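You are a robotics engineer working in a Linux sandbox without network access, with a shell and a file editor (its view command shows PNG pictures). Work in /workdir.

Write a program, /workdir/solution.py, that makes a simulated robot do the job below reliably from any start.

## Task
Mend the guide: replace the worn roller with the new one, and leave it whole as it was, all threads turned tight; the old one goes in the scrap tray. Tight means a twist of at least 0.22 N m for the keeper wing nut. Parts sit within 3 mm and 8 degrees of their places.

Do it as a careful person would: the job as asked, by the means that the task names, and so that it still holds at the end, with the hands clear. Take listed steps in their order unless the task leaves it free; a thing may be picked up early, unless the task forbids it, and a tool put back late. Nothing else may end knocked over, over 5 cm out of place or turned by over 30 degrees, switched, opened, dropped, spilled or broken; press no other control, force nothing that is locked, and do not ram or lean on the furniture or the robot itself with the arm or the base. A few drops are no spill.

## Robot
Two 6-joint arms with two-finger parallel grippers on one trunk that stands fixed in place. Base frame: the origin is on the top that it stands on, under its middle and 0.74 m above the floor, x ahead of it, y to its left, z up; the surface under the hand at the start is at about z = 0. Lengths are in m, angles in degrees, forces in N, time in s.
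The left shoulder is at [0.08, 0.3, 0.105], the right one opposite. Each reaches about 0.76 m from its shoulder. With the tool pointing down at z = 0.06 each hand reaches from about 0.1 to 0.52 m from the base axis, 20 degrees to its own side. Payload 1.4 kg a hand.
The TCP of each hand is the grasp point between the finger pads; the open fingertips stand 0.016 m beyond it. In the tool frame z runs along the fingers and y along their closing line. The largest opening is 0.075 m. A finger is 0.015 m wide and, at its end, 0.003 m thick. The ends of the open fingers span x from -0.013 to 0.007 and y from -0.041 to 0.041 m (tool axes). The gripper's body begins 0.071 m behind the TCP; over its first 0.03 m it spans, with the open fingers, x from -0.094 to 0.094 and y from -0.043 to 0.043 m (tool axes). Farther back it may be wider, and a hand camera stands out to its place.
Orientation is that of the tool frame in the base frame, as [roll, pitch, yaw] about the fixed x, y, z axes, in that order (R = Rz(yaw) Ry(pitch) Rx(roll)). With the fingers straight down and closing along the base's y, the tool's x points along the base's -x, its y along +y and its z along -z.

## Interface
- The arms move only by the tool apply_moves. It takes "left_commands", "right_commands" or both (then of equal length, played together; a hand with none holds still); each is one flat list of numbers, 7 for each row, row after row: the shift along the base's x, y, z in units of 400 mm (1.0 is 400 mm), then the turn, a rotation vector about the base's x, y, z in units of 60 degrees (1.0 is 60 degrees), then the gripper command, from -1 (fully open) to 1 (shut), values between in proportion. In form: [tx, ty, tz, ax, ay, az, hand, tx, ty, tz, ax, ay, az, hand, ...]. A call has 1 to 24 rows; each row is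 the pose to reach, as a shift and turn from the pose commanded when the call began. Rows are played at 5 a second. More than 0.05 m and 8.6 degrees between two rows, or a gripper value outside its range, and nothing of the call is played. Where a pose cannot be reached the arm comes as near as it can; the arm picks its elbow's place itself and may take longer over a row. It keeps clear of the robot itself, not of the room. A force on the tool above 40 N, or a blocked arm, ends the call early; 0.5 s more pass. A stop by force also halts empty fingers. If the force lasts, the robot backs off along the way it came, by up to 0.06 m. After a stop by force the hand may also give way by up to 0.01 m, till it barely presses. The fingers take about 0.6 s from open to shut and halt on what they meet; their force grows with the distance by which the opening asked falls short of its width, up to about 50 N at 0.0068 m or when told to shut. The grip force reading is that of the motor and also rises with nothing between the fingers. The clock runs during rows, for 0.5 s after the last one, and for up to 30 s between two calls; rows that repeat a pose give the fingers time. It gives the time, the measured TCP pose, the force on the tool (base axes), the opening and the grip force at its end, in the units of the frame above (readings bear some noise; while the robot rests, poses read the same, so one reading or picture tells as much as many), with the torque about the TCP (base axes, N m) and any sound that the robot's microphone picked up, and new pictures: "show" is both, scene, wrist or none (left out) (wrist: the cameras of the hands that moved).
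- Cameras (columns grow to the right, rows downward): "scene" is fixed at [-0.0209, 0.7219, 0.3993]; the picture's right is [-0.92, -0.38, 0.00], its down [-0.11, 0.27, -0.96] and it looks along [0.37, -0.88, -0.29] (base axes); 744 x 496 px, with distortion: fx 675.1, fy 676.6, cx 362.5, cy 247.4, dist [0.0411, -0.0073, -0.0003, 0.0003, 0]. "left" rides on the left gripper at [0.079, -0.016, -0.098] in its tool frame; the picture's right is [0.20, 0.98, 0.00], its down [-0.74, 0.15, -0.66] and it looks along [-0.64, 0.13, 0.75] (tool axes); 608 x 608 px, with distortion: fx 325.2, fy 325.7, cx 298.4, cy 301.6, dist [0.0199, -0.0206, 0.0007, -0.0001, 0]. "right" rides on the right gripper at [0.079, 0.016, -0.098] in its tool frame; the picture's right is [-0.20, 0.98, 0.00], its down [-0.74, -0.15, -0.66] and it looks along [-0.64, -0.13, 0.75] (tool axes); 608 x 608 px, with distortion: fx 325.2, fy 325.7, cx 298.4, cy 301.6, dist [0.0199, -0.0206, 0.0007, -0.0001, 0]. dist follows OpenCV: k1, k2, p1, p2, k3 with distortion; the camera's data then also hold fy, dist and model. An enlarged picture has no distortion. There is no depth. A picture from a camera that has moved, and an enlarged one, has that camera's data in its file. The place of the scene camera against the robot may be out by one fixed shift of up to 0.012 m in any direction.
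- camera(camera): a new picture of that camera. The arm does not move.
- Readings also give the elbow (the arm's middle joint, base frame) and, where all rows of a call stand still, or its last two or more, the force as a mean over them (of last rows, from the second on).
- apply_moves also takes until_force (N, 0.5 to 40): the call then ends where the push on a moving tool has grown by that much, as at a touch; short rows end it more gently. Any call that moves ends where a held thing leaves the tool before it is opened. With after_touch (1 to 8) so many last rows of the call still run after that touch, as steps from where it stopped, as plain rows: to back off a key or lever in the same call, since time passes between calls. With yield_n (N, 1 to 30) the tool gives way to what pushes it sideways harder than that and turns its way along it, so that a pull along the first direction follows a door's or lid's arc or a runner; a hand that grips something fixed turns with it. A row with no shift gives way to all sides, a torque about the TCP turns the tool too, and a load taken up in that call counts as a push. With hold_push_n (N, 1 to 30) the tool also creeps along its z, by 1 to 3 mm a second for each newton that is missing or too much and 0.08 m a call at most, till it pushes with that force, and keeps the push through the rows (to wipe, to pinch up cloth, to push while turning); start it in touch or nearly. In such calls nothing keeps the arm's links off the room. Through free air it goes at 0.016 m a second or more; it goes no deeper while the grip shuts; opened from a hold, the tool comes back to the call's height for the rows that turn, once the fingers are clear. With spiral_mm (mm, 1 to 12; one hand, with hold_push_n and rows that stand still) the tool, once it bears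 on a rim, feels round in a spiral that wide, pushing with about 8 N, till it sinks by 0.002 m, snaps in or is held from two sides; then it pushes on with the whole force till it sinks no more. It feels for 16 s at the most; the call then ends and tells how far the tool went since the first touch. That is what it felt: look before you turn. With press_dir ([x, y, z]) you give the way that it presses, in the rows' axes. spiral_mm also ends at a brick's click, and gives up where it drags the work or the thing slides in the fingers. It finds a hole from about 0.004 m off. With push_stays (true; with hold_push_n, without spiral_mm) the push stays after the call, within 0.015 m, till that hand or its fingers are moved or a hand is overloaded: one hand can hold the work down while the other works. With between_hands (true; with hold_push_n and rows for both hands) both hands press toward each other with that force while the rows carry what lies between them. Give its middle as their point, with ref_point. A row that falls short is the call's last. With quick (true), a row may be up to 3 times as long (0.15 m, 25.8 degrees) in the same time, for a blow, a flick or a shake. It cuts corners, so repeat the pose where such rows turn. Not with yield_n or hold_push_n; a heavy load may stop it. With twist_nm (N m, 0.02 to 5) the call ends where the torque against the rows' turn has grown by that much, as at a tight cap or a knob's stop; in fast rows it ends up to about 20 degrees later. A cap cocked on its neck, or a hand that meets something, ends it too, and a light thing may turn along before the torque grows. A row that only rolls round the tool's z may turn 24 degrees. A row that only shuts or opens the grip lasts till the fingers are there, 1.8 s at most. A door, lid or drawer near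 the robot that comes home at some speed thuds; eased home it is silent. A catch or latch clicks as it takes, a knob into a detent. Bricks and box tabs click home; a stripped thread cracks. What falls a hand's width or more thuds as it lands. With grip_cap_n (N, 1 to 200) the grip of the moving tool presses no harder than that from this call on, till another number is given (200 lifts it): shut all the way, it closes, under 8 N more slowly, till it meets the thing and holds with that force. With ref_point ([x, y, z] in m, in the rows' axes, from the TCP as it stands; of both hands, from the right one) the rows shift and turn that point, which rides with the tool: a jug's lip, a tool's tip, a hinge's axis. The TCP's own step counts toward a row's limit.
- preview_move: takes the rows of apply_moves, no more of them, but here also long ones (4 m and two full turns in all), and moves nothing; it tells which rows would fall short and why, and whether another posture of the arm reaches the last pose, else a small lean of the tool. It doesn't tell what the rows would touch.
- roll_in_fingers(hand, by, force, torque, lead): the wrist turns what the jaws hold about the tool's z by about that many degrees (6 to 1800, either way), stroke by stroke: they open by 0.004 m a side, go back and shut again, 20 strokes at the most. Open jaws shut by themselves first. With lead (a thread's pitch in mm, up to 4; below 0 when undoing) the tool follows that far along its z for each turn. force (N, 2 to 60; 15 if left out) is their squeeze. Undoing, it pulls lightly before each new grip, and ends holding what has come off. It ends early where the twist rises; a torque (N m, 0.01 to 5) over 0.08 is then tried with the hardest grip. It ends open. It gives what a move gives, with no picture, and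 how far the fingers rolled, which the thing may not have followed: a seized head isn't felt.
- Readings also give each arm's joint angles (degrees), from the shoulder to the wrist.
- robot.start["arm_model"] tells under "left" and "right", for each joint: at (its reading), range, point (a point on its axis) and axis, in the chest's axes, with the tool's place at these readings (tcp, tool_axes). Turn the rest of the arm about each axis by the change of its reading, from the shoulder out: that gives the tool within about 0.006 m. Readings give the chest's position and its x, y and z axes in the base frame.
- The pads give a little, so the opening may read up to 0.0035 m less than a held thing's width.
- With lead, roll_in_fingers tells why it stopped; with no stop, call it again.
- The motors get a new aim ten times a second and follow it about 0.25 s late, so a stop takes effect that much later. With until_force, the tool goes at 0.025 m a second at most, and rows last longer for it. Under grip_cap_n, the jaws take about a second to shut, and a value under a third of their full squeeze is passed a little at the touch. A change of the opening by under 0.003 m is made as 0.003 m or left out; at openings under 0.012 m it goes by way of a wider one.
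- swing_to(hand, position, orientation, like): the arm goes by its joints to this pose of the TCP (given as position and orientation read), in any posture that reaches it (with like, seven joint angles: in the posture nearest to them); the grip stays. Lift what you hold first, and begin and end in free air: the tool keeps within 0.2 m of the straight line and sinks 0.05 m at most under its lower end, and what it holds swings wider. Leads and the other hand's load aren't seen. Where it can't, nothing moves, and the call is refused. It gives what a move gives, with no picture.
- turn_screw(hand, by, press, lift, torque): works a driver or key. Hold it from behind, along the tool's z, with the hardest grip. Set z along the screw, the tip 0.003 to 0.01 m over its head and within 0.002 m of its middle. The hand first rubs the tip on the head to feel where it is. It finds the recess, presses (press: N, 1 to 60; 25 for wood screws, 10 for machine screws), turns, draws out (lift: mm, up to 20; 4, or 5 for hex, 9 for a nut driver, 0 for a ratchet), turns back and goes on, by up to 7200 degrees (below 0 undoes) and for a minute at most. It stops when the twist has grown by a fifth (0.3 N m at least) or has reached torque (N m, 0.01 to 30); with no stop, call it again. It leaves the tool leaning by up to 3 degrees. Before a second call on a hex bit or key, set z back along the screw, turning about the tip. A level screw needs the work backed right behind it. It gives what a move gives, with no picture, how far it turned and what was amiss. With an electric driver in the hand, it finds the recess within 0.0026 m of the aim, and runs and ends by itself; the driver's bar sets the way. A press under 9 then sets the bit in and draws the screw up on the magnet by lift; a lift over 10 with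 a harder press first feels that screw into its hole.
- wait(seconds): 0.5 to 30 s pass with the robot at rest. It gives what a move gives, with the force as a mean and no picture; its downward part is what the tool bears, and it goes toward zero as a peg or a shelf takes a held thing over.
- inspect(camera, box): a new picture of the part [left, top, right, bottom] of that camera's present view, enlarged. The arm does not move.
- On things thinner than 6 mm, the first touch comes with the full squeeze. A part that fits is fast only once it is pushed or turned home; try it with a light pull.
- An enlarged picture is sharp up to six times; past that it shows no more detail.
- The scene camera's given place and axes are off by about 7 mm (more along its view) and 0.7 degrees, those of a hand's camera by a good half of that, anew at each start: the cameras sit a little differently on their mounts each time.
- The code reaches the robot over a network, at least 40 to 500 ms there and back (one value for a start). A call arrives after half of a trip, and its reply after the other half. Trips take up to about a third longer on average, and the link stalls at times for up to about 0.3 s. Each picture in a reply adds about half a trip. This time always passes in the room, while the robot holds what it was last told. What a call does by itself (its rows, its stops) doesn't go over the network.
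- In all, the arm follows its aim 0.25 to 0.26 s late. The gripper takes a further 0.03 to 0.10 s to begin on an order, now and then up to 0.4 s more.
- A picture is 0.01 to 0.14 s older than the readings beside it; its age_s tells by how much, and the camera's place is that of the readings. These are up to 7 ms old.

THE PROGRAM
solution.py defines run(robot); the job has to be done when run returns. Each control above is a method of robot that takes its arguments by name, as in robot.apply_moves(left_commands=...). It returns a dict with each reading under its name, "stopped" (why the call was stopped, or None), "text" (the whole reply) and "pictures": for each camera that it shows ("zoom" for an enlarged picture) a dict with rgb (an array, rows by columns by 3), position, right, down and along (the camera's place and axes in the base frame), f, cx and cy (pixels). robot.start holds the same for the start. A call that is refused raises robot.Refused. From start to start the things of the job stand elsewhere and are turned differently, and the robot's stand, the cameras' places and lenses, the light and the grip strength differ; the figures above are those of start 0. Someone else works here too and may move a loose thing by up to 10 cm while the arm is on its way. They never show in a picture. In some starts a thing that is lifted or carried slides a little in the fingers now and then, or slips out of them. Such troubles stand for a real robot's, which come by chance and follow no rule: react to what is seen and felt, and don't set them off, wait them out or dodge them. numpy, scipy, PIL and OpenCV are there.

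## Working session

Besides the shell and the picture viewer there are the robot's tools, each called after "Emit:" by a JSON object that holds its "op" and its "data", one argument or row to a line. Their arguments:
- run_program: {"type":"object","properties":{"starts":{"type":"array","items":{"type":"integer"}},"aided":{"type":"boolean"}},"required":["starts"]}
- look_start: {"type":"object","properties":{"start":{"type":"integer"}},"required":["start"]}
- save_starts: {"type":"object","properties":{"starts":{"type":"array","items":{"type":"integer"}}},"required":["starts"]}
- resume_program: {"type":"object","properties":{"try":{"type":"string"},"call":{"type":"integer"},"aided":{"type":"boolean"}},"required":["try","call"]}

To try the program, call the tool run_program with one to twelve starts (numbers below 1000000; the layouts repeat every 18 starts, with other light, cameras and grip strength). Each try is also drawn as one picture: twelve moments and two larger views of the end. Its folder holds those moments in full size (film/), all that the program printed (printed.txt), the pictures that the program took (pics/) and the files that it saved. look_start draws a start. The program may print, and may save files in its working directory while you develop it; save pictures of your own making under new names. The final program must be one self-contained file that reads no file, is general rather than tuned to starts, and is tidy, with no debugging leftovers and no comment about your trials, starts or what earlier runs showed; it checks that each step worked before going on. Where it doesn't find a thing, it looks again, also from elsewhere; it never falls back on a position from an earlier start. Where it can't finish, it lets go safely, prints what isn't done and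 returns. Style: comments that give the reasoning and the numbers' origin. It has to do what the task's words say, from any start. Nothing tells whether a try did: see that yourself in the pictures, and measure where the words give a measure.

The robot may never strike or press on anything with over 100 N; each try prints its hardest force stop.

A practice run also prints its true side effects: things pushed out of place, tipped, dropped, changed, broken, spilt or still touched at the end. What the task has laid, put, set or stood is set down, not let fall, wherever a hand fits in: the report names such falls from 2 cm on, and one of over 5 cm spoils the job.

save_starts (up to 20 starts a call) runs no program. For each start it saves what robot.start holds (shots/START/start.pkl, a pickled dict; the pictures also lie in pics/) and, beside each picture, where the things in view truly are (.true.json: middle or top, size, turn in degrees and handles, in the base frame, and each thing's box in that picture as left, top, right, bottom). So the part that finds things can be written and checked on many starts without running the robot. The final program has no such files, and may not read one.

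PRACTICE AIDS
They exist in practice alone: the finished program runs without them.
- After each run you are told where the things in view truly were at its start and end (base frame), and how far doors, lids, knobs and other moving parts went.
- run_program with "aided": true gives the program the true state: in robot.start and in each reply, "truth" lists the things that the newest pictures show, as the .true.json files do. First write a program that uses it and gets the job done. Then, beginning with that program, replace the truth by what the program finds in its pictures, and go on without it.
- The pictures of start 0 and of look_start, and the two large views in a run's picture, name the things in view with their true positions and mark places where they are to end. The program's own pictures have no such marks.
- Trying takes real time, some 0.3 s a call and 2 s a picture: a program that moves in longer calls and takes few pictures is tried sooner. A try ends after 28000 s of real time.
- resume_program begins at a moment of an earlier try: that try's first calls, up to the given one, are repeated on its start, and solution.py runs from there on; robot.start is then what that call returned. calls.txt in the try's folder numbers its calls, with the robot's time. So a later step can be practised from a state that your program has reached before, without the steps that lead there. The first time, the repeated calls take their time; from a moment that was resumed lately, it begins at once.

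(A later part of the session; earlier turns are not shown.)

```bash
cd /workdir; wc -l src/*.py
```

```text
  107 src/10_geometry.py
  188 src/20_shapes.py
  238 src/30_vision.py
  111 src/40_arm.py
  268 src/50_hand.py
  862 src/60_job.py
 1774 total
```

```bash
cd /workdir; cat src/60_job.py | sed -n 1,470p
```

```text
# --------------------------------------------------------------------- job

LEAN = 22 * DEG  # Leaning outward, the hand reaches over the guide wherever it stands.
PITCH = 1.25 * MM  # The studs are M8.
SHOULDER = 84 * MM  # Below it a post is thicker than its stud.
SEAT = 100 * MM  # A tight nut's underside.
THREAD_TOP = 107.7 * MM  # Above it a nut is free, and only slides on the stud's plain end.
TIGHT = 0.55  # N m as read: twice the 0.22 asked for, and 0.11 for the wrist's own friction.
PRELOAD = 21 * DEG  # Six whole turns seat a nut, and the stack gives by this much more till it is tight.
STROKE = 92 * DEG  # To either side; the wings look the same after half a turn.
PINCH = 15.8 * MM  # 2.2 mm less than a nut's hub: some 15 N, which lets it rock between the pads.
ASKEW = 16 * DEG  # So far the wings may stand askew between the pads without touching them.


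class Part:
    """A loose thing of the job. home is its place in the guide, and mounted tells whether it is there.

    width is what the fingers span and hold the height of their ends over its underside, both in
    millimetres; weight is in newtons. The hand leans along the part's x axis. A part that is not
    round looks the same after half a turn, and all but the nuts are the same upside down.
    """

    def __init__(self, name, body, width=0, hold=0, weight=0, home=None):
        self.name, self.body, self.weight, self.home = name, body, weight, home
        self.width, self.hold = width * MM, hold * MM
        self.points = np.concatenate([carry(T, solid.edges[::5, 0]) for solid, T in body])
        self.height, self.radius = self.points[:, 2].max(), np.hypot(*self.points[:, :2].T).max()
        self.is_round = body in (ROLLER, WASHER, COLLAR)
        self.sides = ROUND_SIDES if self.is_round else NUT_SIDES if body is NUT else PLATE_SIDES * (body is PLATE)
        self.pose, self.mounted, self.lost = home, home is not None, home is None
        self.in_hand, self.spanned, self.tight = None, 0, False
        self.colour, self.missed_at = None, []

    def astray(self, what):
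        """It is not where it was believed to be, and has to be looked for; gives the trouble to raise."""
        self.lost, self.mounted = True, False
        return Trouble(f"the {self.name} {what}")

    @property
    def position(self):
        return self.pose[:3, 3]

    def middle(self):
        return carry(self.pose, UP * self.height / 2)

    def heights(self, place=None):
        return carry(self.pose if place is None else place, self.points)[:, 2]

    def shape(self):
        return placed(self.pose, self.body)

    def colour_in(self, view, fit):
        return view.colour(carry(fit.pose, 0.75 * self.points + 0.25 * UP * self.height / 2))

    def merit(self, view, fit):
        """That of a fit, and less if it shows a colour far from the one that the part had at first sight."""
        return fit.merit * (1 if self.colour is None else min(1, 2 * likeness(self.colour_in(view, fit), self.colour)))

    def held_across(self):
        """Taken standing, its axis is within 30 degrees of the fingers'; taken lying, 42 or more."""
        return self.in_hand[2, 2] > -np.cos(36 * DEG)

    def surroundings(self, margin):
        points = carry(self.pose, self.points)
        return np.concatenate([points + way * margin for way in np.r_[np.eye(3), -np.eye(3)]])

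    def face(self, way):
        """Of the poses that look alike, take the one whose x axis is nearest to way."""
        x, y, _ = way @ self.pose[:3, :3]
        self.pose = self.pose @ at(yaw=np.arctan2(y, x) if self.is_round else np.pi * (x < 0))

    def flip(self, way):
        """Of the poses that look alike, take one whose z axis is nearest to way."""
        if self.body is not NUT and way @ self.pose[:3, 2] < 0:
            self.pose = self.pose @ pose(UP * self.height, rot([np.pi, 0, 0]))

    def rests(self, step):
        """For each way in which it may stand, lean or lie on a point, its poses with the rim step apart."""
        for down in [-UP, *self.sides]:
            T = pose(rotation=Rotation.align_vectors([-UP], [down])[0].as_matrix())
            T = shifted(T, -np.r_[carry(T, UP * self.height / 2)[:2], self.heights(T).min()])
            whole = 2 * np.pi if tilt(T) else 0 if self.is_round else np.pi
            yield [at(yaw=yaw) @ T for yaw in spread(0, whole, 2 * step / self.radius)]


def clearances(points, obstacles):
    return np.min([solid.clearance(carry(inverse(T), points)) for solid, T in obstacles], 0)


def room(points, obstacles, floor=-np.inf):
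    """How far points stay from the obstacles and above the floor."""
    return min(points[:, 2].min() - floor, clearances(points, obstacles).min())


def surfaces(plan, solids):
    """The points on the solids' free tops that lie over points of the plan."""
    found = []
    for solid, T in solids:
        points = np.c_[plan, np.full(len(plan), carry(T, solid.corners)[:, 2].max())]
        found.append(points[clearances(points - MM * UP, [(solid, T)]) < 0])
    found = np.concatenate(found)
    return found[clearances(found + 3 * MM * UP, solids) > 0]


class Job:
    """The steps of the repair, and what is believed about each part while they are done."""

    def __init__(self, robot):
        self.left, self.right = Hand(robot, "left"), Hand(robot, "right")
        self.active = self.left
        sides = (44, -44)
        across = -np.pi / 2
        self.nuts = [Part("wing nut", NUT, 18, 4.5, 0.2, at(0, y, 100, across)) for y in sides]
        self.collars = [Part("collar", COLLAR, 22, 3, 0.1, at(0, y, 92)) for y in sides]
        self.plate = Part("keeper plate", PLATE, 28, 3, 0.5, at(0, 0, 84, across))
        self.washers = [Part("washer", WASHER, 28, 3, 0.2, at(0, y, z)) for z in (74, 22) for y in sides]
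        self.rollers = [Part("roller", ROLLER, 46, 25, 0.5, at(0, y, 30)) for y in sides]
        self.new = Part("new roller", ROLLER, 46, 25, 0.5)
        self.tray = Part("scrap tray", TRAY)
        self.worn, self.shades = self.rollers[0], None
        self.parts = [*self.nuts, *self.collars, self.plate, *self.washers, *self.rollers, self.new, self.tray]

    def steps(self):
        above = [*self.nuts, *self.collars, self.plate, self.washers[0]]
        return [("find the guide", self.survey),
                *[(f"take off the {part.name}", partial(self.take_off, part)) for part in above],
                ("put the worn roller in the scrap tray", self.scrap),
                *[(f"put on the {part.name}", partial(self.put_on, part)) for part in [self.new, *above[::-1]]],
                ("see that the guide is whole", self.audit),
                ("look into the scrap tray again", self.review),
                ("leave the worn roller in the scrap tray", self.scrap),
                ("draw the hands back", self.withdraw)]

    # ---- what stands where

    def guide(self, *without):
        return BRACKET + [piece for part in self.parts if part.mounted and part not in without
                          for piece in part.shape()]

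    def obstacles(self, *without):
        return BRACKET + [piece for part in self.parts if not part.lost and part not in without
                          for piece in part.shape()]

    def layers(self, part, way):
        """The parts that belong above (way 1) or below (-1) a part on its posts, the farthest first."""
        others = [other for other in self.parts if other not in (self.worn, self.tray)
                  and other.home[1, 3] * part.home[1, 3] >= 0 and way * (other.home[2, 3] - part.home[2, 3]) > 0]
        return sorted(others, key=lambda other: -way * other.home[2, 3])

    def lookout(self, hand, target, turn=0.0):
        """Go to where the camera has a wide view of the bench round target.

        What stands beside the board is not known, so the arm swings outward by 12 degrees at
        most, and the wrist turns the rest of the way.
        """
        yaw, distance = hand.bearing(target), hand.distance(target)
        swing = yaw - hand.outward * max(0, hand.outward * wrap(yaw - heading(hand.calibration.base)) - 12 * DEG)
        tip = hand.foot() + np.clip(distance - 0.1, 0.22, 0.38) * yawed(swing)[:2, 0]
        lean = np.interp(distance, [0.2, 0.36], [0, 20 * DEG])
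        self.travel(hand, pointing(np.r_[tip, 0.165], yaw + turn, lean), 6 * MM, OPEN)

    def overlook(self, hand, target, turn=0.0):
        """A wide view of the bench round target, with the guide in it as a landmark."""
        self.lookout(hand, target, turn)
        view = hand.view()
        hand.locate([view], self.guide())
        return view

    def wake(self, hand):
        """Raise a hand from its start. Shaken free of friction it stands at its aim, which is then known."""
        hand.shake([hand.rest()] * 16, 4.5, 1, before=line(hand.tool(), hand.rest()))
        hand.resume()
        for turn in (0, 0.5, -0.5):
            if turn:
                hand.settle(hand.rest(), before=line(hand.tool(), turned(hand.rest(), UP * turn, hand.rest()[:3, 3])))
            if hand.find_fingers(hand.view()):
                hand.awake = True
                return
        raise Trouble("the camera does not show the fingers")

    def use(self, hand):
        """Only one hand is over the work at a time."""
        if hand is not self.active:
            self.withdraw()
            self.active = hand
        if not hand.awake:
            self.wake(hand)
            if hand is self.right:
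                for y in (-0.04, 0.04):
                    self.overlook(hand, np.array([-0.05, y]))
        return hand

    def survey(self):
        """Find the guide anywhere in the left arm's reach, and tell by their shades which roller is worn."""
        hand = self.use(self.left)
        guide = self.guide()
        places = [at(x, y, 0, yaw * DEG) for x in range(240, 500, 10) for y in range(-150, 400, 10)
                  for yaw in range(0, 180, 10)]
        for target in ([0.37, 0.1], [0.37, 0.3], [0.35, -0.1]):
            self.lookout(hand, carry(hand.calibration.base, [*target, 0]))
            view = hand.view()
            found = scan(view, hand.camera(), guide, hand.calibration.base @ places, 5, 2.5 * MM)
            fits = [hand.fit([view], guide, T @ at(yaw=yaw), [8 * MM] * 3 + [0.04, 0.04, 0.08])
                    for T in found for yaw in (0, np.pi)]
            best = max(fits, key=lambda fit: fit.score)
            if best.score > 0.55:
                break
        else:
            raise Trouble("the guide is not to be seen")
        base = inverse(pose([*best.place[:2, 3], 0], yawed(heading(best.place)))) @ hand.calibration.base
        self.left.calibration.base, self.right.calibration.base = base, base
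        hand.locate([view], guide)

        shades = np.mean(self.tour(lambda view: [self.shade(hand, view, roller) for roller in self.rollers]), 0)
        if shades.argmin() == 1:
            for part in self.rollers + self.washers:
                part.pose = part.home = at(yaw=np.pi) @ part.home
        self.worn.name, self.new.home, self.shades = "worn roller", self.worn.home, np.sort(shades)

    def tour(self, judge):
        """What judge makes of close views of the guide from three sides."""
        hand, results = self.use(self.left), []
        for turn in (-0.5, 0.6, 0):
            T = pointing(np.array([-0.03, 0.02, 0.15]), hand.bearing(np.zeros(2)) + turn, LEAN)
            self.travel(hand, T, 4 * MM, OPEN)
            view = hand.view()
            if hand.locate([view], self.guide()):
                results.append(judge(view))
        if not results:
            raise Trouble("the guide is not where it was seen")
        return np.array(results)

    def evidence(self, parts, view):
        """How far a view of the left hand speaks for each part being in its place (above 0) or against it."""
        doubt = np.repeat([MM, DEG], 3)
        fits = [self.left.fit([view], part.body, part.home, doubt, self.obstacles(part)) for part in parts]
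        return [(fit.score - FOUND) * (fit.seen > 0.15) for fit in fits]

    def roll_call(self, view=None):
        """Someone may take a loose part off its post. This is judged by one view, or else from three sides."""
        parts = [part for part in self.parts if part.mounted and part.body is not NUT]
        evidence = self.evidence(parts, view) if view else self.tour(partial(self.evidence, parts)).mean(0)
        troubles = [part.astray("is no longer in its place") for part, e in zip(parts, evidence) if e < -0.03]
        if troubles:
            raise troubles[0]

    def shade(self, hand, view, roller):
        """How white a roller's wall is where it faces the camera; wear stains it dark brown.

        A shadow darkens it too, so its blue is weighted by the square of blue over red.
        """
        x, y, _ = carry(inverse(roller.pose), hand.camera()[:3, 3])
        points = [[0.9 * roller.radius * np.cos(a), 0.9 * roller.radius * np.sin(a), z]
                  for a in np.arctan2(y, x) + np.linspace(-0.7, 0.7, 7) for z in spread(0, roller.height, 6 * MM)]
        pixels = view.pixels(carry(inverse(hand.camera()) @ roller.pose, points))
        return np.median(np.log(view.sample(view.rgb, pixels[None]) + 1.0) @ [-2, 0, 3])

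    def measure(self, hand, part, view, doubt):
        """Fit a part near where it is believed to be; doubt is in millimetres and degrees."""
        fit = hand.fit([view], part.body, part.pose, np.array(doubt) * np.repeat([MM, DEG], 3), self.obstacles(part))
        if part.merit(view, fit) < FOUND:
            return False
        part.pose = fit.place
        if part.colour is None:
            part.colour = part.colour_in(view, fit)
        return True

    def check(self, hand, part):
        """Look closely at a part, and at the guide too when the part is on it."""
        view = hand.view(part.surroundings(12 * MM))
        if part.mounted:
            hand.locate([hand.view(), view], self.guide(part), part.shape())
            return self.measure(hand, part, view, [1.5, 1.5, 2, 2, 2, 3])
        slope = 3 if tilt(part.pose) < 5 * DEG else 10
        return self.measure(hand, part, view, [4, 4, 3, slope, slope, 8])

    def over_post(self, part, within=8 * MM):
        return part.home is not None and np.linalg.norm(part.position[:2] - part.home[:2, 3]) < within

    def sits(self, part):
        """Whether a part is in its place, to within what the camera can tell."""
        if not self.over_post(part) or tilt(part.pose) > 5 * DEG:
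            return False
        return -3 * MM < part.position[2] - part.home[2, 3] < 2 * MM + (THREAD_TOP - SEAT) * (part.body is NUT)

    def search(self, part):
        """Look for a part: in its place if it last was near that, then over the bench from there outward."""
        self.empty_hand()
        part.lost, part.mounted = True, False
        last = np.array([-0.1, -0.2]) if part.pose is None else part.position[:2]
        if part.pose is not None and part.body is not NUT and self.over_post(part, 30 * MM) \
                and self.tour(partial(self.evidence, [part])).mean() > 0:
            part.pose, part.lost, part.mounted = part.home, False, True
            return
        targets = sorted((np.array([x, y]) for x in (-0.2, 0.03) for y in np.linspace(-0.36, 0.36, 5)),
                         key=lambda target: np.linalg.norm(target - last))
        for target in [last, *targets]:
            hand = self.use(min((self.left, self.right), key=lambda hand: hand.distance(target)
                                - 0.1 * (hand is self.active)))
            guess = self.spot(hand, part, target)
            if guess and self.confirm(hand, guess):
                part.pose, part.lost = guess.pose, False
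                part.mounted = self.sits(part)
                return
        raise Trouble(f"the {part.name} is nowhere to be seen")

    def spot(self, hand, part, target):
        """Look for a part in the whole picture, then closely at the likeliest places; gives a copy of it there."""
        view = self.overlook(hand, target)
        for guess in self.guesses(hand, view, part, target)[:4]:
            if self.check(hand, guess):
                return guess
        return None

    def guesses(self, hand, view, part, target):
        """Copies of a part where a view seems to show it, on any top round target or on its post; the best first."""
        obstacles, back = self.obstacles(part), inverse(hand.camera())
        step = np.clip(part.radius / 8, 4 * MM, 15 * MM)
        steps = np.arange(-0.24, 0.24, step)
        points = surfaces(target + list(itertools.product(steps, steps)), GROUND + obstacles)
        # However a part lies, its middle is over a third of its height away from any other thing.
        middles = points + UP * part.height / 2
        points = points[(clearances(middles, obstacles) > part.height / 3)
                        & unhidden(carry(back, middles), hand.shape() + placed(back, obstacles), 0)]
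        spots, rests = np.array([pose(point) for point in points]).reshape(-1, 1, 4, 4), list(part.rests(step))
        kinds = [((spots @ poses).reshape(-1, 4, 4), 5) for poses in rests]
        if part.home is not None:
            support = max([BASE] + [lower.heights().max() for lower in self.layers(part, -1) if lower.mounted])
            kinds.append(([raised(part.home, z - part.home[2, 3]) @ T for T in [at(), *rests[0]]
                           for z in np.arange(support, STUD_TOP + 2 * MM, 2 * MM)], 1))
        doubt = [1.5 * step, 1.5 * step, 4 * MM] + [(2 if part is self.tray else 10) * DEG] * 2 + [12 * DEG]
        found = []
        for places, count in kinds:
            for T in scan(view, hand.camera(), part.body, places, count, step / 2, part.colour):
                fit, guess = hand.fit([view], part.body, T, doubt, obstacles), copy(part)
                guess.pose = fit.place
                guess.flip(UP)
                # What another look has belied counts less.
                misses = sum(np.linalg.norm(guess.position - point) < 15 * MM for point in part.missed_at)
                merit = part.merit(view, fit) - 0.06 * misses
                if merit > FOUND and room(carry(guess.pose, part.points), obstacles) > -4 * MM \
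                        and not self.is_another(hand, view, guess):
                    found.append((merit, guess))
        return [guess for _, guess in sorted(found, key=lambda pair: -pair[0])]

    def is_another(self, hand, view, guess):
        """Whether what was taken for a lost part is a known one, or has clearly the other roller's shade."""
        if any(not part.lost and np.linalg.norm(part.middle() - guess.middle()) < 6 * MM for part in self.parts):
            return True
        if guess.body is not ROLLER:
            return False
        whiteness = np.interp(self.shade(hand, view, guess), self.shades, [0, 1])
        return whiteness > 0.75 if guess.name == self.worn.name else whiteness < 0.25

    def confirm(self, hand, guess):
        """What only looks like a part in one picture does not from another side."""
        for turn in (-0.5, 0.5):
            self.overlook(hand, guess.position, turn * hand.outward)
            if self.check(hand, guess):
                return True
        guess.missed_at.append(guess.position)
        return False

    # ---- moving about

    def travel(self, hand, T, within=2.5 * MM, gap=None):
        """To a pose, over whatever lies between; friction may let the tool sink by a centimetre."""
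        start, obstacles, points = hand.tool(hand.goal), self.obstacles(hand.load), hand.extent()
        for height in np.arange(0, 0.2, 0.015):
            ends = [raised(P, max(0, height - P[2, 3])) for P in (start, T)]
            if all(room(carry(P, points), obstacles, BOARD) > 14 * MM for P in [ends[0], *line(*ends, 15 * MM)]):
                break
        way = [P for a, b in zip([start, *ends], [*ends, T]) if abs(twist(a, b)).max() > 0.001 for P in line(a, b)]
        hand.settle(T, within, before=way, gap=gap)

    def withdraw(self):
        self.travel(self.active, self.active.rest(), 10 * MM)

    # ---- picking up

    def grips(self, hand, part):
        """Poses of the tool round a part with the width they span, the best first."""
        ahead = hand.bearing(part.position)
        if tilt(part.pose) < 40 * DEG:
            if part.mounted and part.body is COLLAR:
                ahead += wrap(-ahead, np.pi)  # Closing along the plate, the fingers cannot sink beside it.
            part.face(yawed(ahead)[:, 0])
            turns = [0, 15, -15, 30, -30, 50, -50, 70, -70, 90, -90] if part.is_round else [0, 180]
            for lean, turn in itertools.product((LEAN, 12 * DEG, 30 * DEG, 0, -12 * DEG), turns):
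                yield part.pose @ pointing(UP * part.hold, turn * DEG, lean), part.width
        else:
            # What lies on its side is taken leaning as far as may be from its top toward its foot.
            foot = np.arctan2(-part.pose[1, 2], -part.pose[0, 2])
            width = np.ptp(carry(part.pose, part.points) @ yawed(foot)[:, 1])
            for lean, way, end in itertools.product(np.arange(48, -25, -6) * DEG, (1, -1), (0, np.pi)):
                yaw = foot + end + np.pi * (way < 0)
                if width < 50 * MM and abs(wrap(yaw - ahead)) < 105 * DEG and (part.is_round or not end):
                    yield pointing(part.middle() - 5 * MM * UP, yaw, way * lean), width

    def grip_for(self, hand, part):
        """The first grip in reach with which the gripper touches nothing else, and its opening.

        Where there is room the fingers open by 7 mm a side or more, twice what the hand may be off.
        """
        obstacles, floor = self.obstacles(part), part.heights().min() - 2 * MM
        rise = max(part.height, (STUD_TOP - floor) * self.over_post(part)) + 15 * MM
        for spare in (22 * MM, 10 * MM) if part.body is ROLLER else (14 * MM, 8 * MM):
            for T, width in self.grips(hand, part):
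                if room(carry(raised(T, 2.5 * MM), hull(width + spare)), obstacles, floor) > 2 * MM \
                        and hand.reaches(T) and hand.reaches(raised(T, rise)):
                    return T, width, width + spare
        return None

    def take(self, hand, part):
        """Get a part into a hand, upright, wherever it is and however it lies."""
        other = self.left if hand is self.right else self.right
        for _ in range(10):
            holder = self.active
            if holder.load is not part:
                self.empty_hand()
                if part.lost:
                    self.search(part)
                self.pick(hand if self.grip_for(hand, part) else other, part)
            elif part.held_across():
                self.turn_up(holder)
            elif holder is not hand:
                self.put_down(holder, (hand.foot() + other.foot()) / 2 + [0.2, 0], hand)
            else:
                return
        raise Trouble(f"the {part.name} cannot be got hold of")

    def above(self, part, T):
        """The tool drawn back from a grip till it clears the part and its post, along its axis unless it lies."""
        way = part.pose[:3, 2] if tilt(part.pose) < 40 * DEG else UP
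        top = max(part.heights().max(), STUD_TOP * self.over_post(part))
        return shifted(T, way / way[2] * (top + 12 * MM - carry(T, TIP)[2]))

    def pick(self, hand, part):
        """Look at a part from just above it, and pick it up if it is still there."""
        grip = self.grip_for(self.use(hand), part)
        if not grip:
            raise part.astray("cannot be reached where it is")
        self.travel(hand, self.above(part, grip[0]), gap=grip[2])
        if not self.check(hand, part):
            part.lost = True
            part.missed_at.append(part.position)
            return
        again = self.grip_for(hand, part)
        if not again or abs(twist(grip[0], again[0]) / np.repeat([8 * MM, 20 * DEG], 3)).max() > 1:
            return
        T, width, gap = again
        if np.linalg.norm(hand.miss(self.above(part, T))[:2]) > (gap - width) / 4:
            hand.slide(self.above(part, T))
        hand.slide(T, 6 * MM, gap=gap if abs(gap - hand.gap) > 3 * MM else None)
        for _ in range(2):
            if np.linalg.norm(hand.miss(T) * [0.7, 0.7, 1]) > 1.5 * MM:
                hand.shake([T] * 12, 3.3, 1)
        # Friction leaves up to 3 mm; fingers that are held off by twice that stand on something.
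        arrived = np.linalg.norm(hand.miss(T)) < 6 * MM
        if not (arrived and hand.play(gap=0) and width - 4.5 * MM < hand.gap < width + 2.5 * MM):
            part.missed_at.append(part.position)
            raise part.astray("is not between the fingers")
        self.lift(hand, part)

    def lift(self, hand, part):
        """Take over a part that the fingers have just gripped, and so centred, and draw it off its post."""
        tool = hand.tool()
        part.flip(-tool[:3, 2])
```

View /workdir/runs/023_start107/film.png

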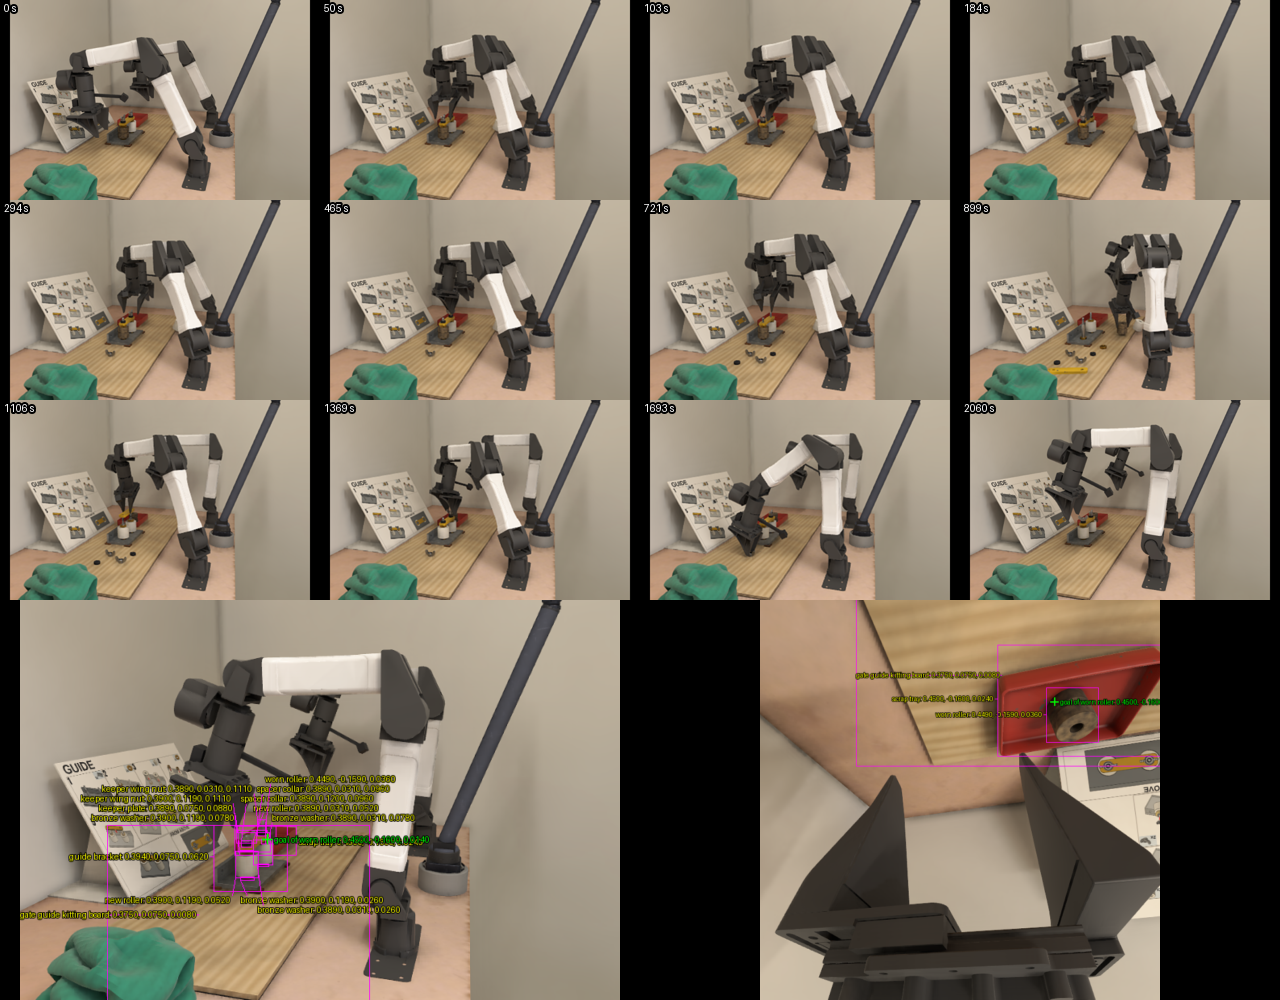

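```bash
cd /workdir; cat src/60_job.py | sed -n 470,862p
```

```text
        part.flip(-tool[:3, 2])
        part.face(-tool[:3, 0])
        part.in_hand, part.spanned = inverse(tool) @ part.pose, hand.gap
        part.in_hand[1, 3] -= carry(part.in_hand, UP * part.hold)[1]
        hand.load, part.mounted = part, False
        if self.over_post(part):
            T = raised(tool, STUD_TOP + 10 * MM - part.position[2])
            hand.slide(T)
            # A stretched arm may trail by a centimetre, so it aims that much higher before it gives in.
            if hand.miss(T)[2] < -6 * MM:
                hand.shake([raised(T, 10 * MM)] * 12, 3.5, 2)
            if hand.miss(T)[2] < -6 * MM:
                hand.slide(tool)
                hand.load = None
                raise part.astray("sticks on its post")

    # ---- setting down

    def free_spots(self, part, hands, near, margin=35 * MM):
        """Places on the board which these hands reach and where they have room, from near a point outward.

        Friction grows as an arm stretches, so places over 0.34 m from its foot come later.
        """
        obstacles = self.obstacles(part)
        spots = [np.array([x, y, BOARD]) for x in np.arange(-0.135, 0.06, 0.015) for y in np.arange(-0.36, 0.37, 0.015)]
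        spots = [p for p in spots if all(0.23 < hand.distance(p) < 0.52 for hand in hands)]
        for p in sorted(spots, key=lambda p: np.linalg.norm(p[:2] - near) + 2 * max(
                0, max(hand.distance(p) for hand in hands) - 0.34)):
            place = pose(p, yawed(hands[0].bearing(p)))
            points = carry(place, part.points)
            tools = {hand: pointing(p + UP * part.hold, hand.bearing(p), LEAN) for hand in hands}
            if points[:, 0].min() > -0.165 and room(points, obstacles) > margin and all(
                    room(carry(T, hull(OPEN)), obstacles) > 15 * MM and hand.reaches(T) for hand, T in tools.items()):
                yield place

    def put_down(self, hand, near, *others):
        """Set a hand's load down near a point, where the other hands reach it too."""
        for place in self.free_spots(hand.load, [hand, *others], near):
            return self.set_down(hand, place)
        raise Trouble(f"there is no free place for the {hand.load.name}")

    def check_load(self, hand, view=None):
        """See how a part sits in the fingers, where it may have slid; tells whether it was made out."""
        part = hand.load
        hand.follow()
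        view = view or hand.view(part.surroundings(10 * MM))
        seen = any(self.measure(hand, part, view, doubt) for doubt in ([2.5, 2.5, 2.5, 4, 4, 3], [5, 5, 5, 12, 12, 15]))
        part.face(-hand.tool()[:3, 0])
        part.in_hand = inverse(hand.tool()) @ part.pose
        return seen

    def set_down(self, hand, place):
        """Lower what a hand holds till it rests at a place, let go and rise."""
        part = hand.load
        self.travel(hand, raised(place, 16 * MM) @ inverse(part.in_hand), 4 * MM)
        self.check_load(hand)
        # Aiming 6 mm too low makes sure of the touch; the soft arm then presses with 2 N or so.
        hand.slide(raised(place, -6 * MM) @ inverse(part.in_hand))
        part.pose = pose([*(hand.tool() @ part.in_hand)[:2, 3], place[2, 3]], place[:3, :3])
        if tilt(place) < 40 * DEG:
            part.pose = pose([*part.position[:2], part.heights().min()], yawed(heading(place)))
        self.let_go(hand, part.heights().max() + 12 * MM - carry(hand.tool(), TIP)[2])
        part.lost = not self.check(hand, part)

    def let_go(self, hand, rise, gap=None):
        """Ease the push, open the fingers and rise."""
        hand.load = None
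        hand.play([hand.q])
        hand.slide(raised(hand.tool(), rise), 7 * MM, gap=gap or hand.gap + 14 * MM)

    def turn_up(self, hand):
        """Stand up a part that was taken on its side, by leaning the hand the other way.

        Within 30 degrees of upright it rights itself. Failing that, it is laid down across the
        arm with its top away from the guide, so that the hand can lean far when it takes it again.
        """
        def rank(place):
            if tilt(place) < 30 * DEG:
                return round(tilt(place), 3)
            return round(2 + abs(tilt(place) - np.pi / 2) + 0.3 * (place[:2, 2] @ place[:2, 3] < 0), 3)

        part, obstacles, places = hand.load, self.obstacles(hand.load), []
        own_side = np.array([-0.06, 0.25 * hand.outward])
        spots = itertools.islice(self.free_spots(part, [hand], own_side, 50 * MM), 0, 100, 20)
        for spot, turn, lean in itertools.product(spots, (70, -70, 90, -90, 50, -50), range(-45, 51, 5)):
            point = spot[:3, 3]
            place = pose(point, (pointing(point, hand.bearing(point) + turn * DEG, lean * DEG) @ part.in_hand)[:3, :3])
            places.append(raised(place, BOARD - part.heights(place).min()))
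        for place in sorted(places, key=rank):
            T = place @ inverse(part.in_hand)
            if room(carry(T, hull(hand.gap + 14 * MM)), obstacles, BOARD - 5 * MM) > 4 * MM \
                    and hand.reaches(T) and hand.reaches(raised(T, 50 * MM)):
                return self.set_down(hand, place)
        raise Trouble(f"there is no room to stand the {part.name} up")

    def empty_hand(self):
        hand = self.active
        if hand.load and hand.load.held_across():
            self.turn_up(hand)
        elif hand.load:
            self.put_down(hand, hand.tool()[:2, 3])

    def take_off(self, part):
        """Lay a part aside, after whatever is above it."""
        hand = self.left
        for upper in self.layers(part, 1):
            self.take_off(upper)
        for _ in range(4):
            if part.lost:
                self.search(part)
            # A part that has fallen clear of the guide may lie there till it is needed.
            if hand.load is not part and room(carry(part.pose, part.points), self.guide(part)) > 20 * MM:
                return
            if part.mounted and part.body is NUT:
                self.unscrew(part)
            self.take(hand, part)
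            self.put_down(hand, np.array([-0.02, 0.2]))
        raise Trouble(f"the {part.name} does not stay where it is put")

    def scrap(self):
        """The tray stands on the right arm's side, so the left arm passes the worn roller over."""
        worn, tray, hand = self.worn, self.tray, self.right
        for _ in range(5):
            for part in (tray, self.new, worn):
                if part.lost:
                    self.search(part)
            # Standing or lying on the tray's floor, the roller has its middle within these bounds.
            x, y, z = abs(carry(inverse(tray.pose), worn.middle()))
            if hand.load is None and x < 65 * MM and y < 35 * MM and z < 36 * MM:
                return
            self.take(hand, worn)
            stance = yawed(hand.bearing(tray.position))
            above = pose(tray.position + UP * (tray.height + 20 * MM), stance)
            self.travel(hand, above @ inverse(worn.in_hand), 5 * MM)
            tray.lost = not self.check(hand, tray)
            if not tray.lost:
                self.set_down(hand, pose([*tray.position[:2], BOARD + 4 * MM], stance))
                tray.lost = not self.check(hand, tray)
        raise Trouble("the worn roller does not stay in the scrap tray")

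    def review(self):
        """Someone else works here too, and may have moved the tray or the roller in it."""
        hand = self.use(self.right)
        self.overlook(hand, self.tray.position)
        for part in (self.tray, self.worn):
            part.lost = not self.check(hand, part)

    # ---- onto the posts

    def put_on(self, part):
        """Put a part in its place, after whatever belongs below it. A nut is then turned tight."""
        for lower in self.layers(part, -1):
            self.put_on(lower)
        if part.lost:
            self.search(part)
        if not part.mounted:
            for upper in self.layers(part, 1):
                self.take_off(upper)
            self.take(self.left, part)
            self.thread_on(self.left, part)
        if part.body is not NUT:
            part.pose = part.home
        elif not part.tight:
            self.fasten(part)

    def audit(self):
        for nut in self.nuts:
            self.put_on(nut)
        self.roll_call()

    def thread_on(self, hand, part):
        """Lower a held part over its stud or studs as far as it goes, and let go of it.

        A nut goes on turned back by the preload, so that its wings end along the plate, as they were.
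        """
        yaw = hand.bearing(part.home[:3, 3])
        if part.body in (PLATE, COLLAR, NUT):
            yaw += wrap(heading(part.home) + PRELOAD * (part.body is NUT) - yaw, np.pi)
        end = THREAD_TOP if part.body is NUT else part.home[2, 3]
        ledges = [z for z in (STUD_TOP, SHOULDER) if z > end + 2 * MM]

        def place(z):
            return pose([*part.home[:2, 3], z], yawed(yaw))

        def tool_at(z):
            return place(z) @ inverse(part.in_hand)

        self.travel(hand, tool_at(STUD_TOP + 9 * MM))
        for _ in range(4):
            hand.follow()
            near = part.surroundings(5 * MM)
            views = [hand.view(), hand.view(np.r_[near, near - 25 * MM * UP])]
            hand.locate(views, self.guide(), part.shape())
            self.roll_call(views[0])
            seen = self.check_load(hand, views[1])
            hand.settle(tool_at(STUD_TOP + 4 * MM), 1.2 * MM)
            if all(self.pass_ledge(hand, tool_at(ledge), tool_at(ledge - 5 * MM)) for ledge in ledges):
                hand.slide(tool_at(end - 3 * MM))
                if hand.miss(tool_at(end))[2] < 2.5 * MM:
                    part.pose, part.mounted = place(end), True
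                    self.let_go(hand, max(STUD_TOP + 10 * MM - end - part.hold, part.height))
                    if part.body is not NUT and not (self.check(hand, part) and self.sits(part)):
                        raise part.astray("does not sit in its place")
                    return
            hand.slide(tool_at(STUD_TOP + 9 * MM))
            hand.settle(tool_at(STUD_TOP + 9 * MM))
            if not seen:
                break
        self.empty_hand()
        raise Trouble(f"the {part.name} does not go on as it was held")

    def pass_ledge(self, hand, on, below):
        """Sink past a ledge. If the part comes to rest on it, feel round in a spiral that widens to 3 mm."""
        hand.slide(below, 3 * MM)
        if hand.miss(on)[2] > -2.5 * MM:
            spiral = [shifted(below, yawed(0.8 * k)[:, 0] * k * 0.17 * MM) for k in range(20)]
            hand.shake(spiral + [below] * 3, 2.3, 2.0)
        return hand.miss(on)[2] < -2.5 * MM

    # ---- the nuts

    def wrench(self, nut, yaw, slant):
        """The tool round a nut's hub, with the wings along yaw.

        Leaning by 12 degrees in its own frame, the tool has the wrist right over the stud, so
        that a stroke moves the three light joints alone. slant tips the whole stroke outward.
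        """
        hub = np.r_[nut.home[:2, 3], nut.position[2] + 8 * MM]
        return turned(pointing(hub + UP * (nut.hold - 8 * MM), yaw, 12 * DEG),
                      -slant * yawed(self.left.bearing(hub))[:, 1], hub)

    def slant_for(self, nut):
        """The least slant with which both ends of a half turn are in reach."""
        ahead = self.left.bearing(nut.home[:3, 3])
        for slant in np.arange(0, 13) * DEG:
            if all(self.left.reaches(raised(self.wrench(nut, ahead + end, slant), THREAD_TOP - nut.position[2]))
                   for end in (-np.pi / 2, np.pi / 2)):
                return slant
        raise Trouble("a wing nut is out of reach")

    def sweep(self, nut, first, last, slant):
        count = 1 + int(abs(last - first) / (21 * DEG))
        return [self.wrench(nut, yaw, slant) for yaw in np.linspace(first, last, count + 1)[1:]]

    def see_nut(self, nut, doubt):
        """Measure a nut's height and turn on its stud."""
        hand = self.left
        views = [hand.view(), hand.view(nut.surroundings(6 * MM))]
        hand.locate(views, self.guide(nut), nut.shape())
        for turn in (0, 60, -60):
            fit = hand.fit(views[1:], NUT, nut.pose @ at(yaw=turn * DEG), [0.7 * MM, 0.7 * MM, doubt, 0.03, 0.03, 0.3],
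                           self.obstacles(nut))
            if fit.score > 0.58:
                nut.pose = pose([*nut.home[:2, 3], fit.place[2, 3]], yawed(heading(fit.place)))
                return
        raise nut.astray("is not on its stud")

    def approach(self, nut, slant):
        """Bring the wide open fingers down on either side of a nut."""
        self.empty_hand()
        hand = self.use(self.left)
        ahead = hand.bearing(nut.position)
        self.travel(hand, raised(self.wrench(nut, ahead, slant + 8 * DEG), 26 * MM), gap=62 * MM)
        self.see_nut(nut, 2 * MM)
        hand.slide(self.wrench(nut, ahead, slant), 6 * MM)

    def ready(self, nut, way, slant, stroke=STROKE):
        """Turn the open fingers back against way as far as the wings allow, and look at the nut."""
        hand = self.left
        ahead = hand.bearing(nut.position)
        for look in (True, False):
            back = (way * (heading(nut.pose) - ahead) + stroke + ASKEW) % np.pi - stroke - ASKEW
            yaw = ahead + way * max(back, -stroke)
            now, T = facing(hand.tool(hand.goal), ahead), self.wrench(nut, yaw, slant)
            if look or abs(yaw - now) > 10 * DEG or np.linalg.norm(hand.miss(T)) > 2.5 * MM:
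                hand.settle(T, 2.5 * MM, self.sweep(nut, now, yaw, slant), 62 * MM if look else None)
            if look:
                self.see_nut(nut, 1 * MM)
        return yaw

    def turn(self, nut, first, last, slant, gap=PINCH, **options):
        """Grip a nut's hub and turn it; tells whether nothing stopped the turn."""
        hand = self.left
        done = hand.play(hand.joints(self.sweep(nut, first, last, slant)), gap, **options)
        reached = facing(hand.tool(), last)
        if abs(hand.gap - nut.width) < 2.5 * MM:
            height = np.clip(nut.position[2] + PITCH * (reached - first) / (2 * np.pi), SEAT, THREAD_TOP)
            nut.pose = pose([*nut.home[:2, 3], height], yawed(reached))
        return done

    def tighten(self, nut, last, slant):
        """Turn on in short steps with the hardest grip; tells whether the twist, read at rest, got to TIGHT."""
        hand = self.left
        first = facing(hand.tool(hand.goal), hand.bearing(nut.position))
        yaws = np.linspace(first, last, 2 + int(abs(last - first) / (8 * DEG)))
        for start, end in zip(yaws, yaws[1:]):
            self.turn(nut, start, end, slant, 0)
            if hand.gap < nut.width - 4 * MM:
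                raise Trouble("the fingers slid off a wing nut")
            if hand.moment[2] > TIGHT:
                return True
        return False

    def comes_off(self, nut, pinched):
        """Pull on a nut that was pinched at this pose of the tool, by 7 mm; a free one follows over half of it."""
        hand = self.left
        T = hand.tool(hand.goal)
        if not hand.shake([raised(T, max(hand.miss(T)[2], 0) + 7 * MM)] * 8) or hand.gap < PINCH + 0.4 * MM:
            raise nut.astray("slipped out of the fingers")
        rise = hand.miss(pinched)[2]
        if rise > 3.5 * MM:
            nut.pose = raised(nut.pose, rise)
            return True
        hand.shake([T] * 4)
        return False

    def unscrew(self, nut):
        """Undo a nut and lift it off. Near the thread's end the fingers open only after a pull shows it held.

        Its 7.7 mm of thread take 13 strokes of half a turn; twice as many are allowed.
        """
        hand, slant, nut.tight = self.left, self.slant_for(nut), False
        ahead, near_end = hand.bearing(nut.position), THREAD_TOP - 0.8 * MM
        self.approach(nut, slant)
        for stroke in range(26):
            yaw = self.ready(nut, 1, slant)
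            pinched = hand.tool()
            if stroke == 0 and nut.position[2] > near_end:
                hand.play(gap=PINCH)  # It may be free already.
            elif not self.turn(nut, yaw, ahead + STROKE, slant, twist_nm=2 * TIGHT):
                raise nut.astray("does not turn in the fingers")
            if nut.position[2] > near_end and self.comes_off(nut, pinched):
                hand.play([hand.q], 0)
                return self.lift(hand, nut)
        raise Trouble("a wing nut does not come off")

    def fasten(self, nut):
        """Run a nut down its stud and turn it tight."""
        hand, slant = self.left, self.slant_for(nut)
        ahead = hand.bearing(nut.position)
        self.approach(nut, slant)
        for _ in range(32):
            # Under a tight twist the hub slips till the wings bear on the pads, which takes a longer stroke.
            stroke = STROKE + 10 * DEG * (nut.position[2] < SEAT + 0.6 * MM)
            yaw = self.ready(nut, -1, slant, stroke)
            # A stroke takes the nut down by 0.6 mm, and its height is known to about 0.5 mm.
            runs = nut.position[2] > SEAT + 1.1 * MM and self.turn(nut, yaw, ahead - stroke, slant, twist_nm=0.3)
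            if not runs and self.tighten(nut, ahead - stroke, slant):
                break
        else:
            raise Trouble("a wing nut does not get tight")
        self.let_go(hand, nut.height + 5 * MM, 40 * MM)
        self.see_nut(nut, 1 * MM)
        nut.tight = nut.position[2] < SEAT + 1.5 * MM
        if not nut.tight:
            self.take_off(nut)
            raise Trouble("a wing nut bound above its seat")

    # ---- when a step fails

    def recover(self):
        """Open empty fingers, and rise clear of whatever they are near."""
        hand = self.active
        if hand.awake and not hand.load:
            hand.play([hand.q], min(hand.gap + 14 * MM, OPEN))
            hand.slide(raised(hand.tool(), max(0, 0.15 - hand.tool()[2, 3])), 8 * MM)

    def attempt(self, step):
        """Each step begins by seeing what is left to do, so after any trouble it is simply tried again."""
        for tries in range(8):
            try:
                if tries:
                    self.recover()
                step()
                return True
            except Exception as trouble:  # A refused call or a failed reckoning is met in the same way.
                print(f"{type(trouble).__name__}: {trouble}")
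        return False

    def give_up(self):
        """Set down whatever is held, and draw the hand back."""
        for step in (self.recover, self.empty_hand, self.withdraw):
            self.attempt(step)


def run(robot):
    job = Job(robot)
    steps = job.steps()
    while steps and job.attempt(steps[0][1]):
        steps.pop(0)
    if steps:
        job.give_up()
        print("Not done:", "; ".join(name for name, _ in steps))
```

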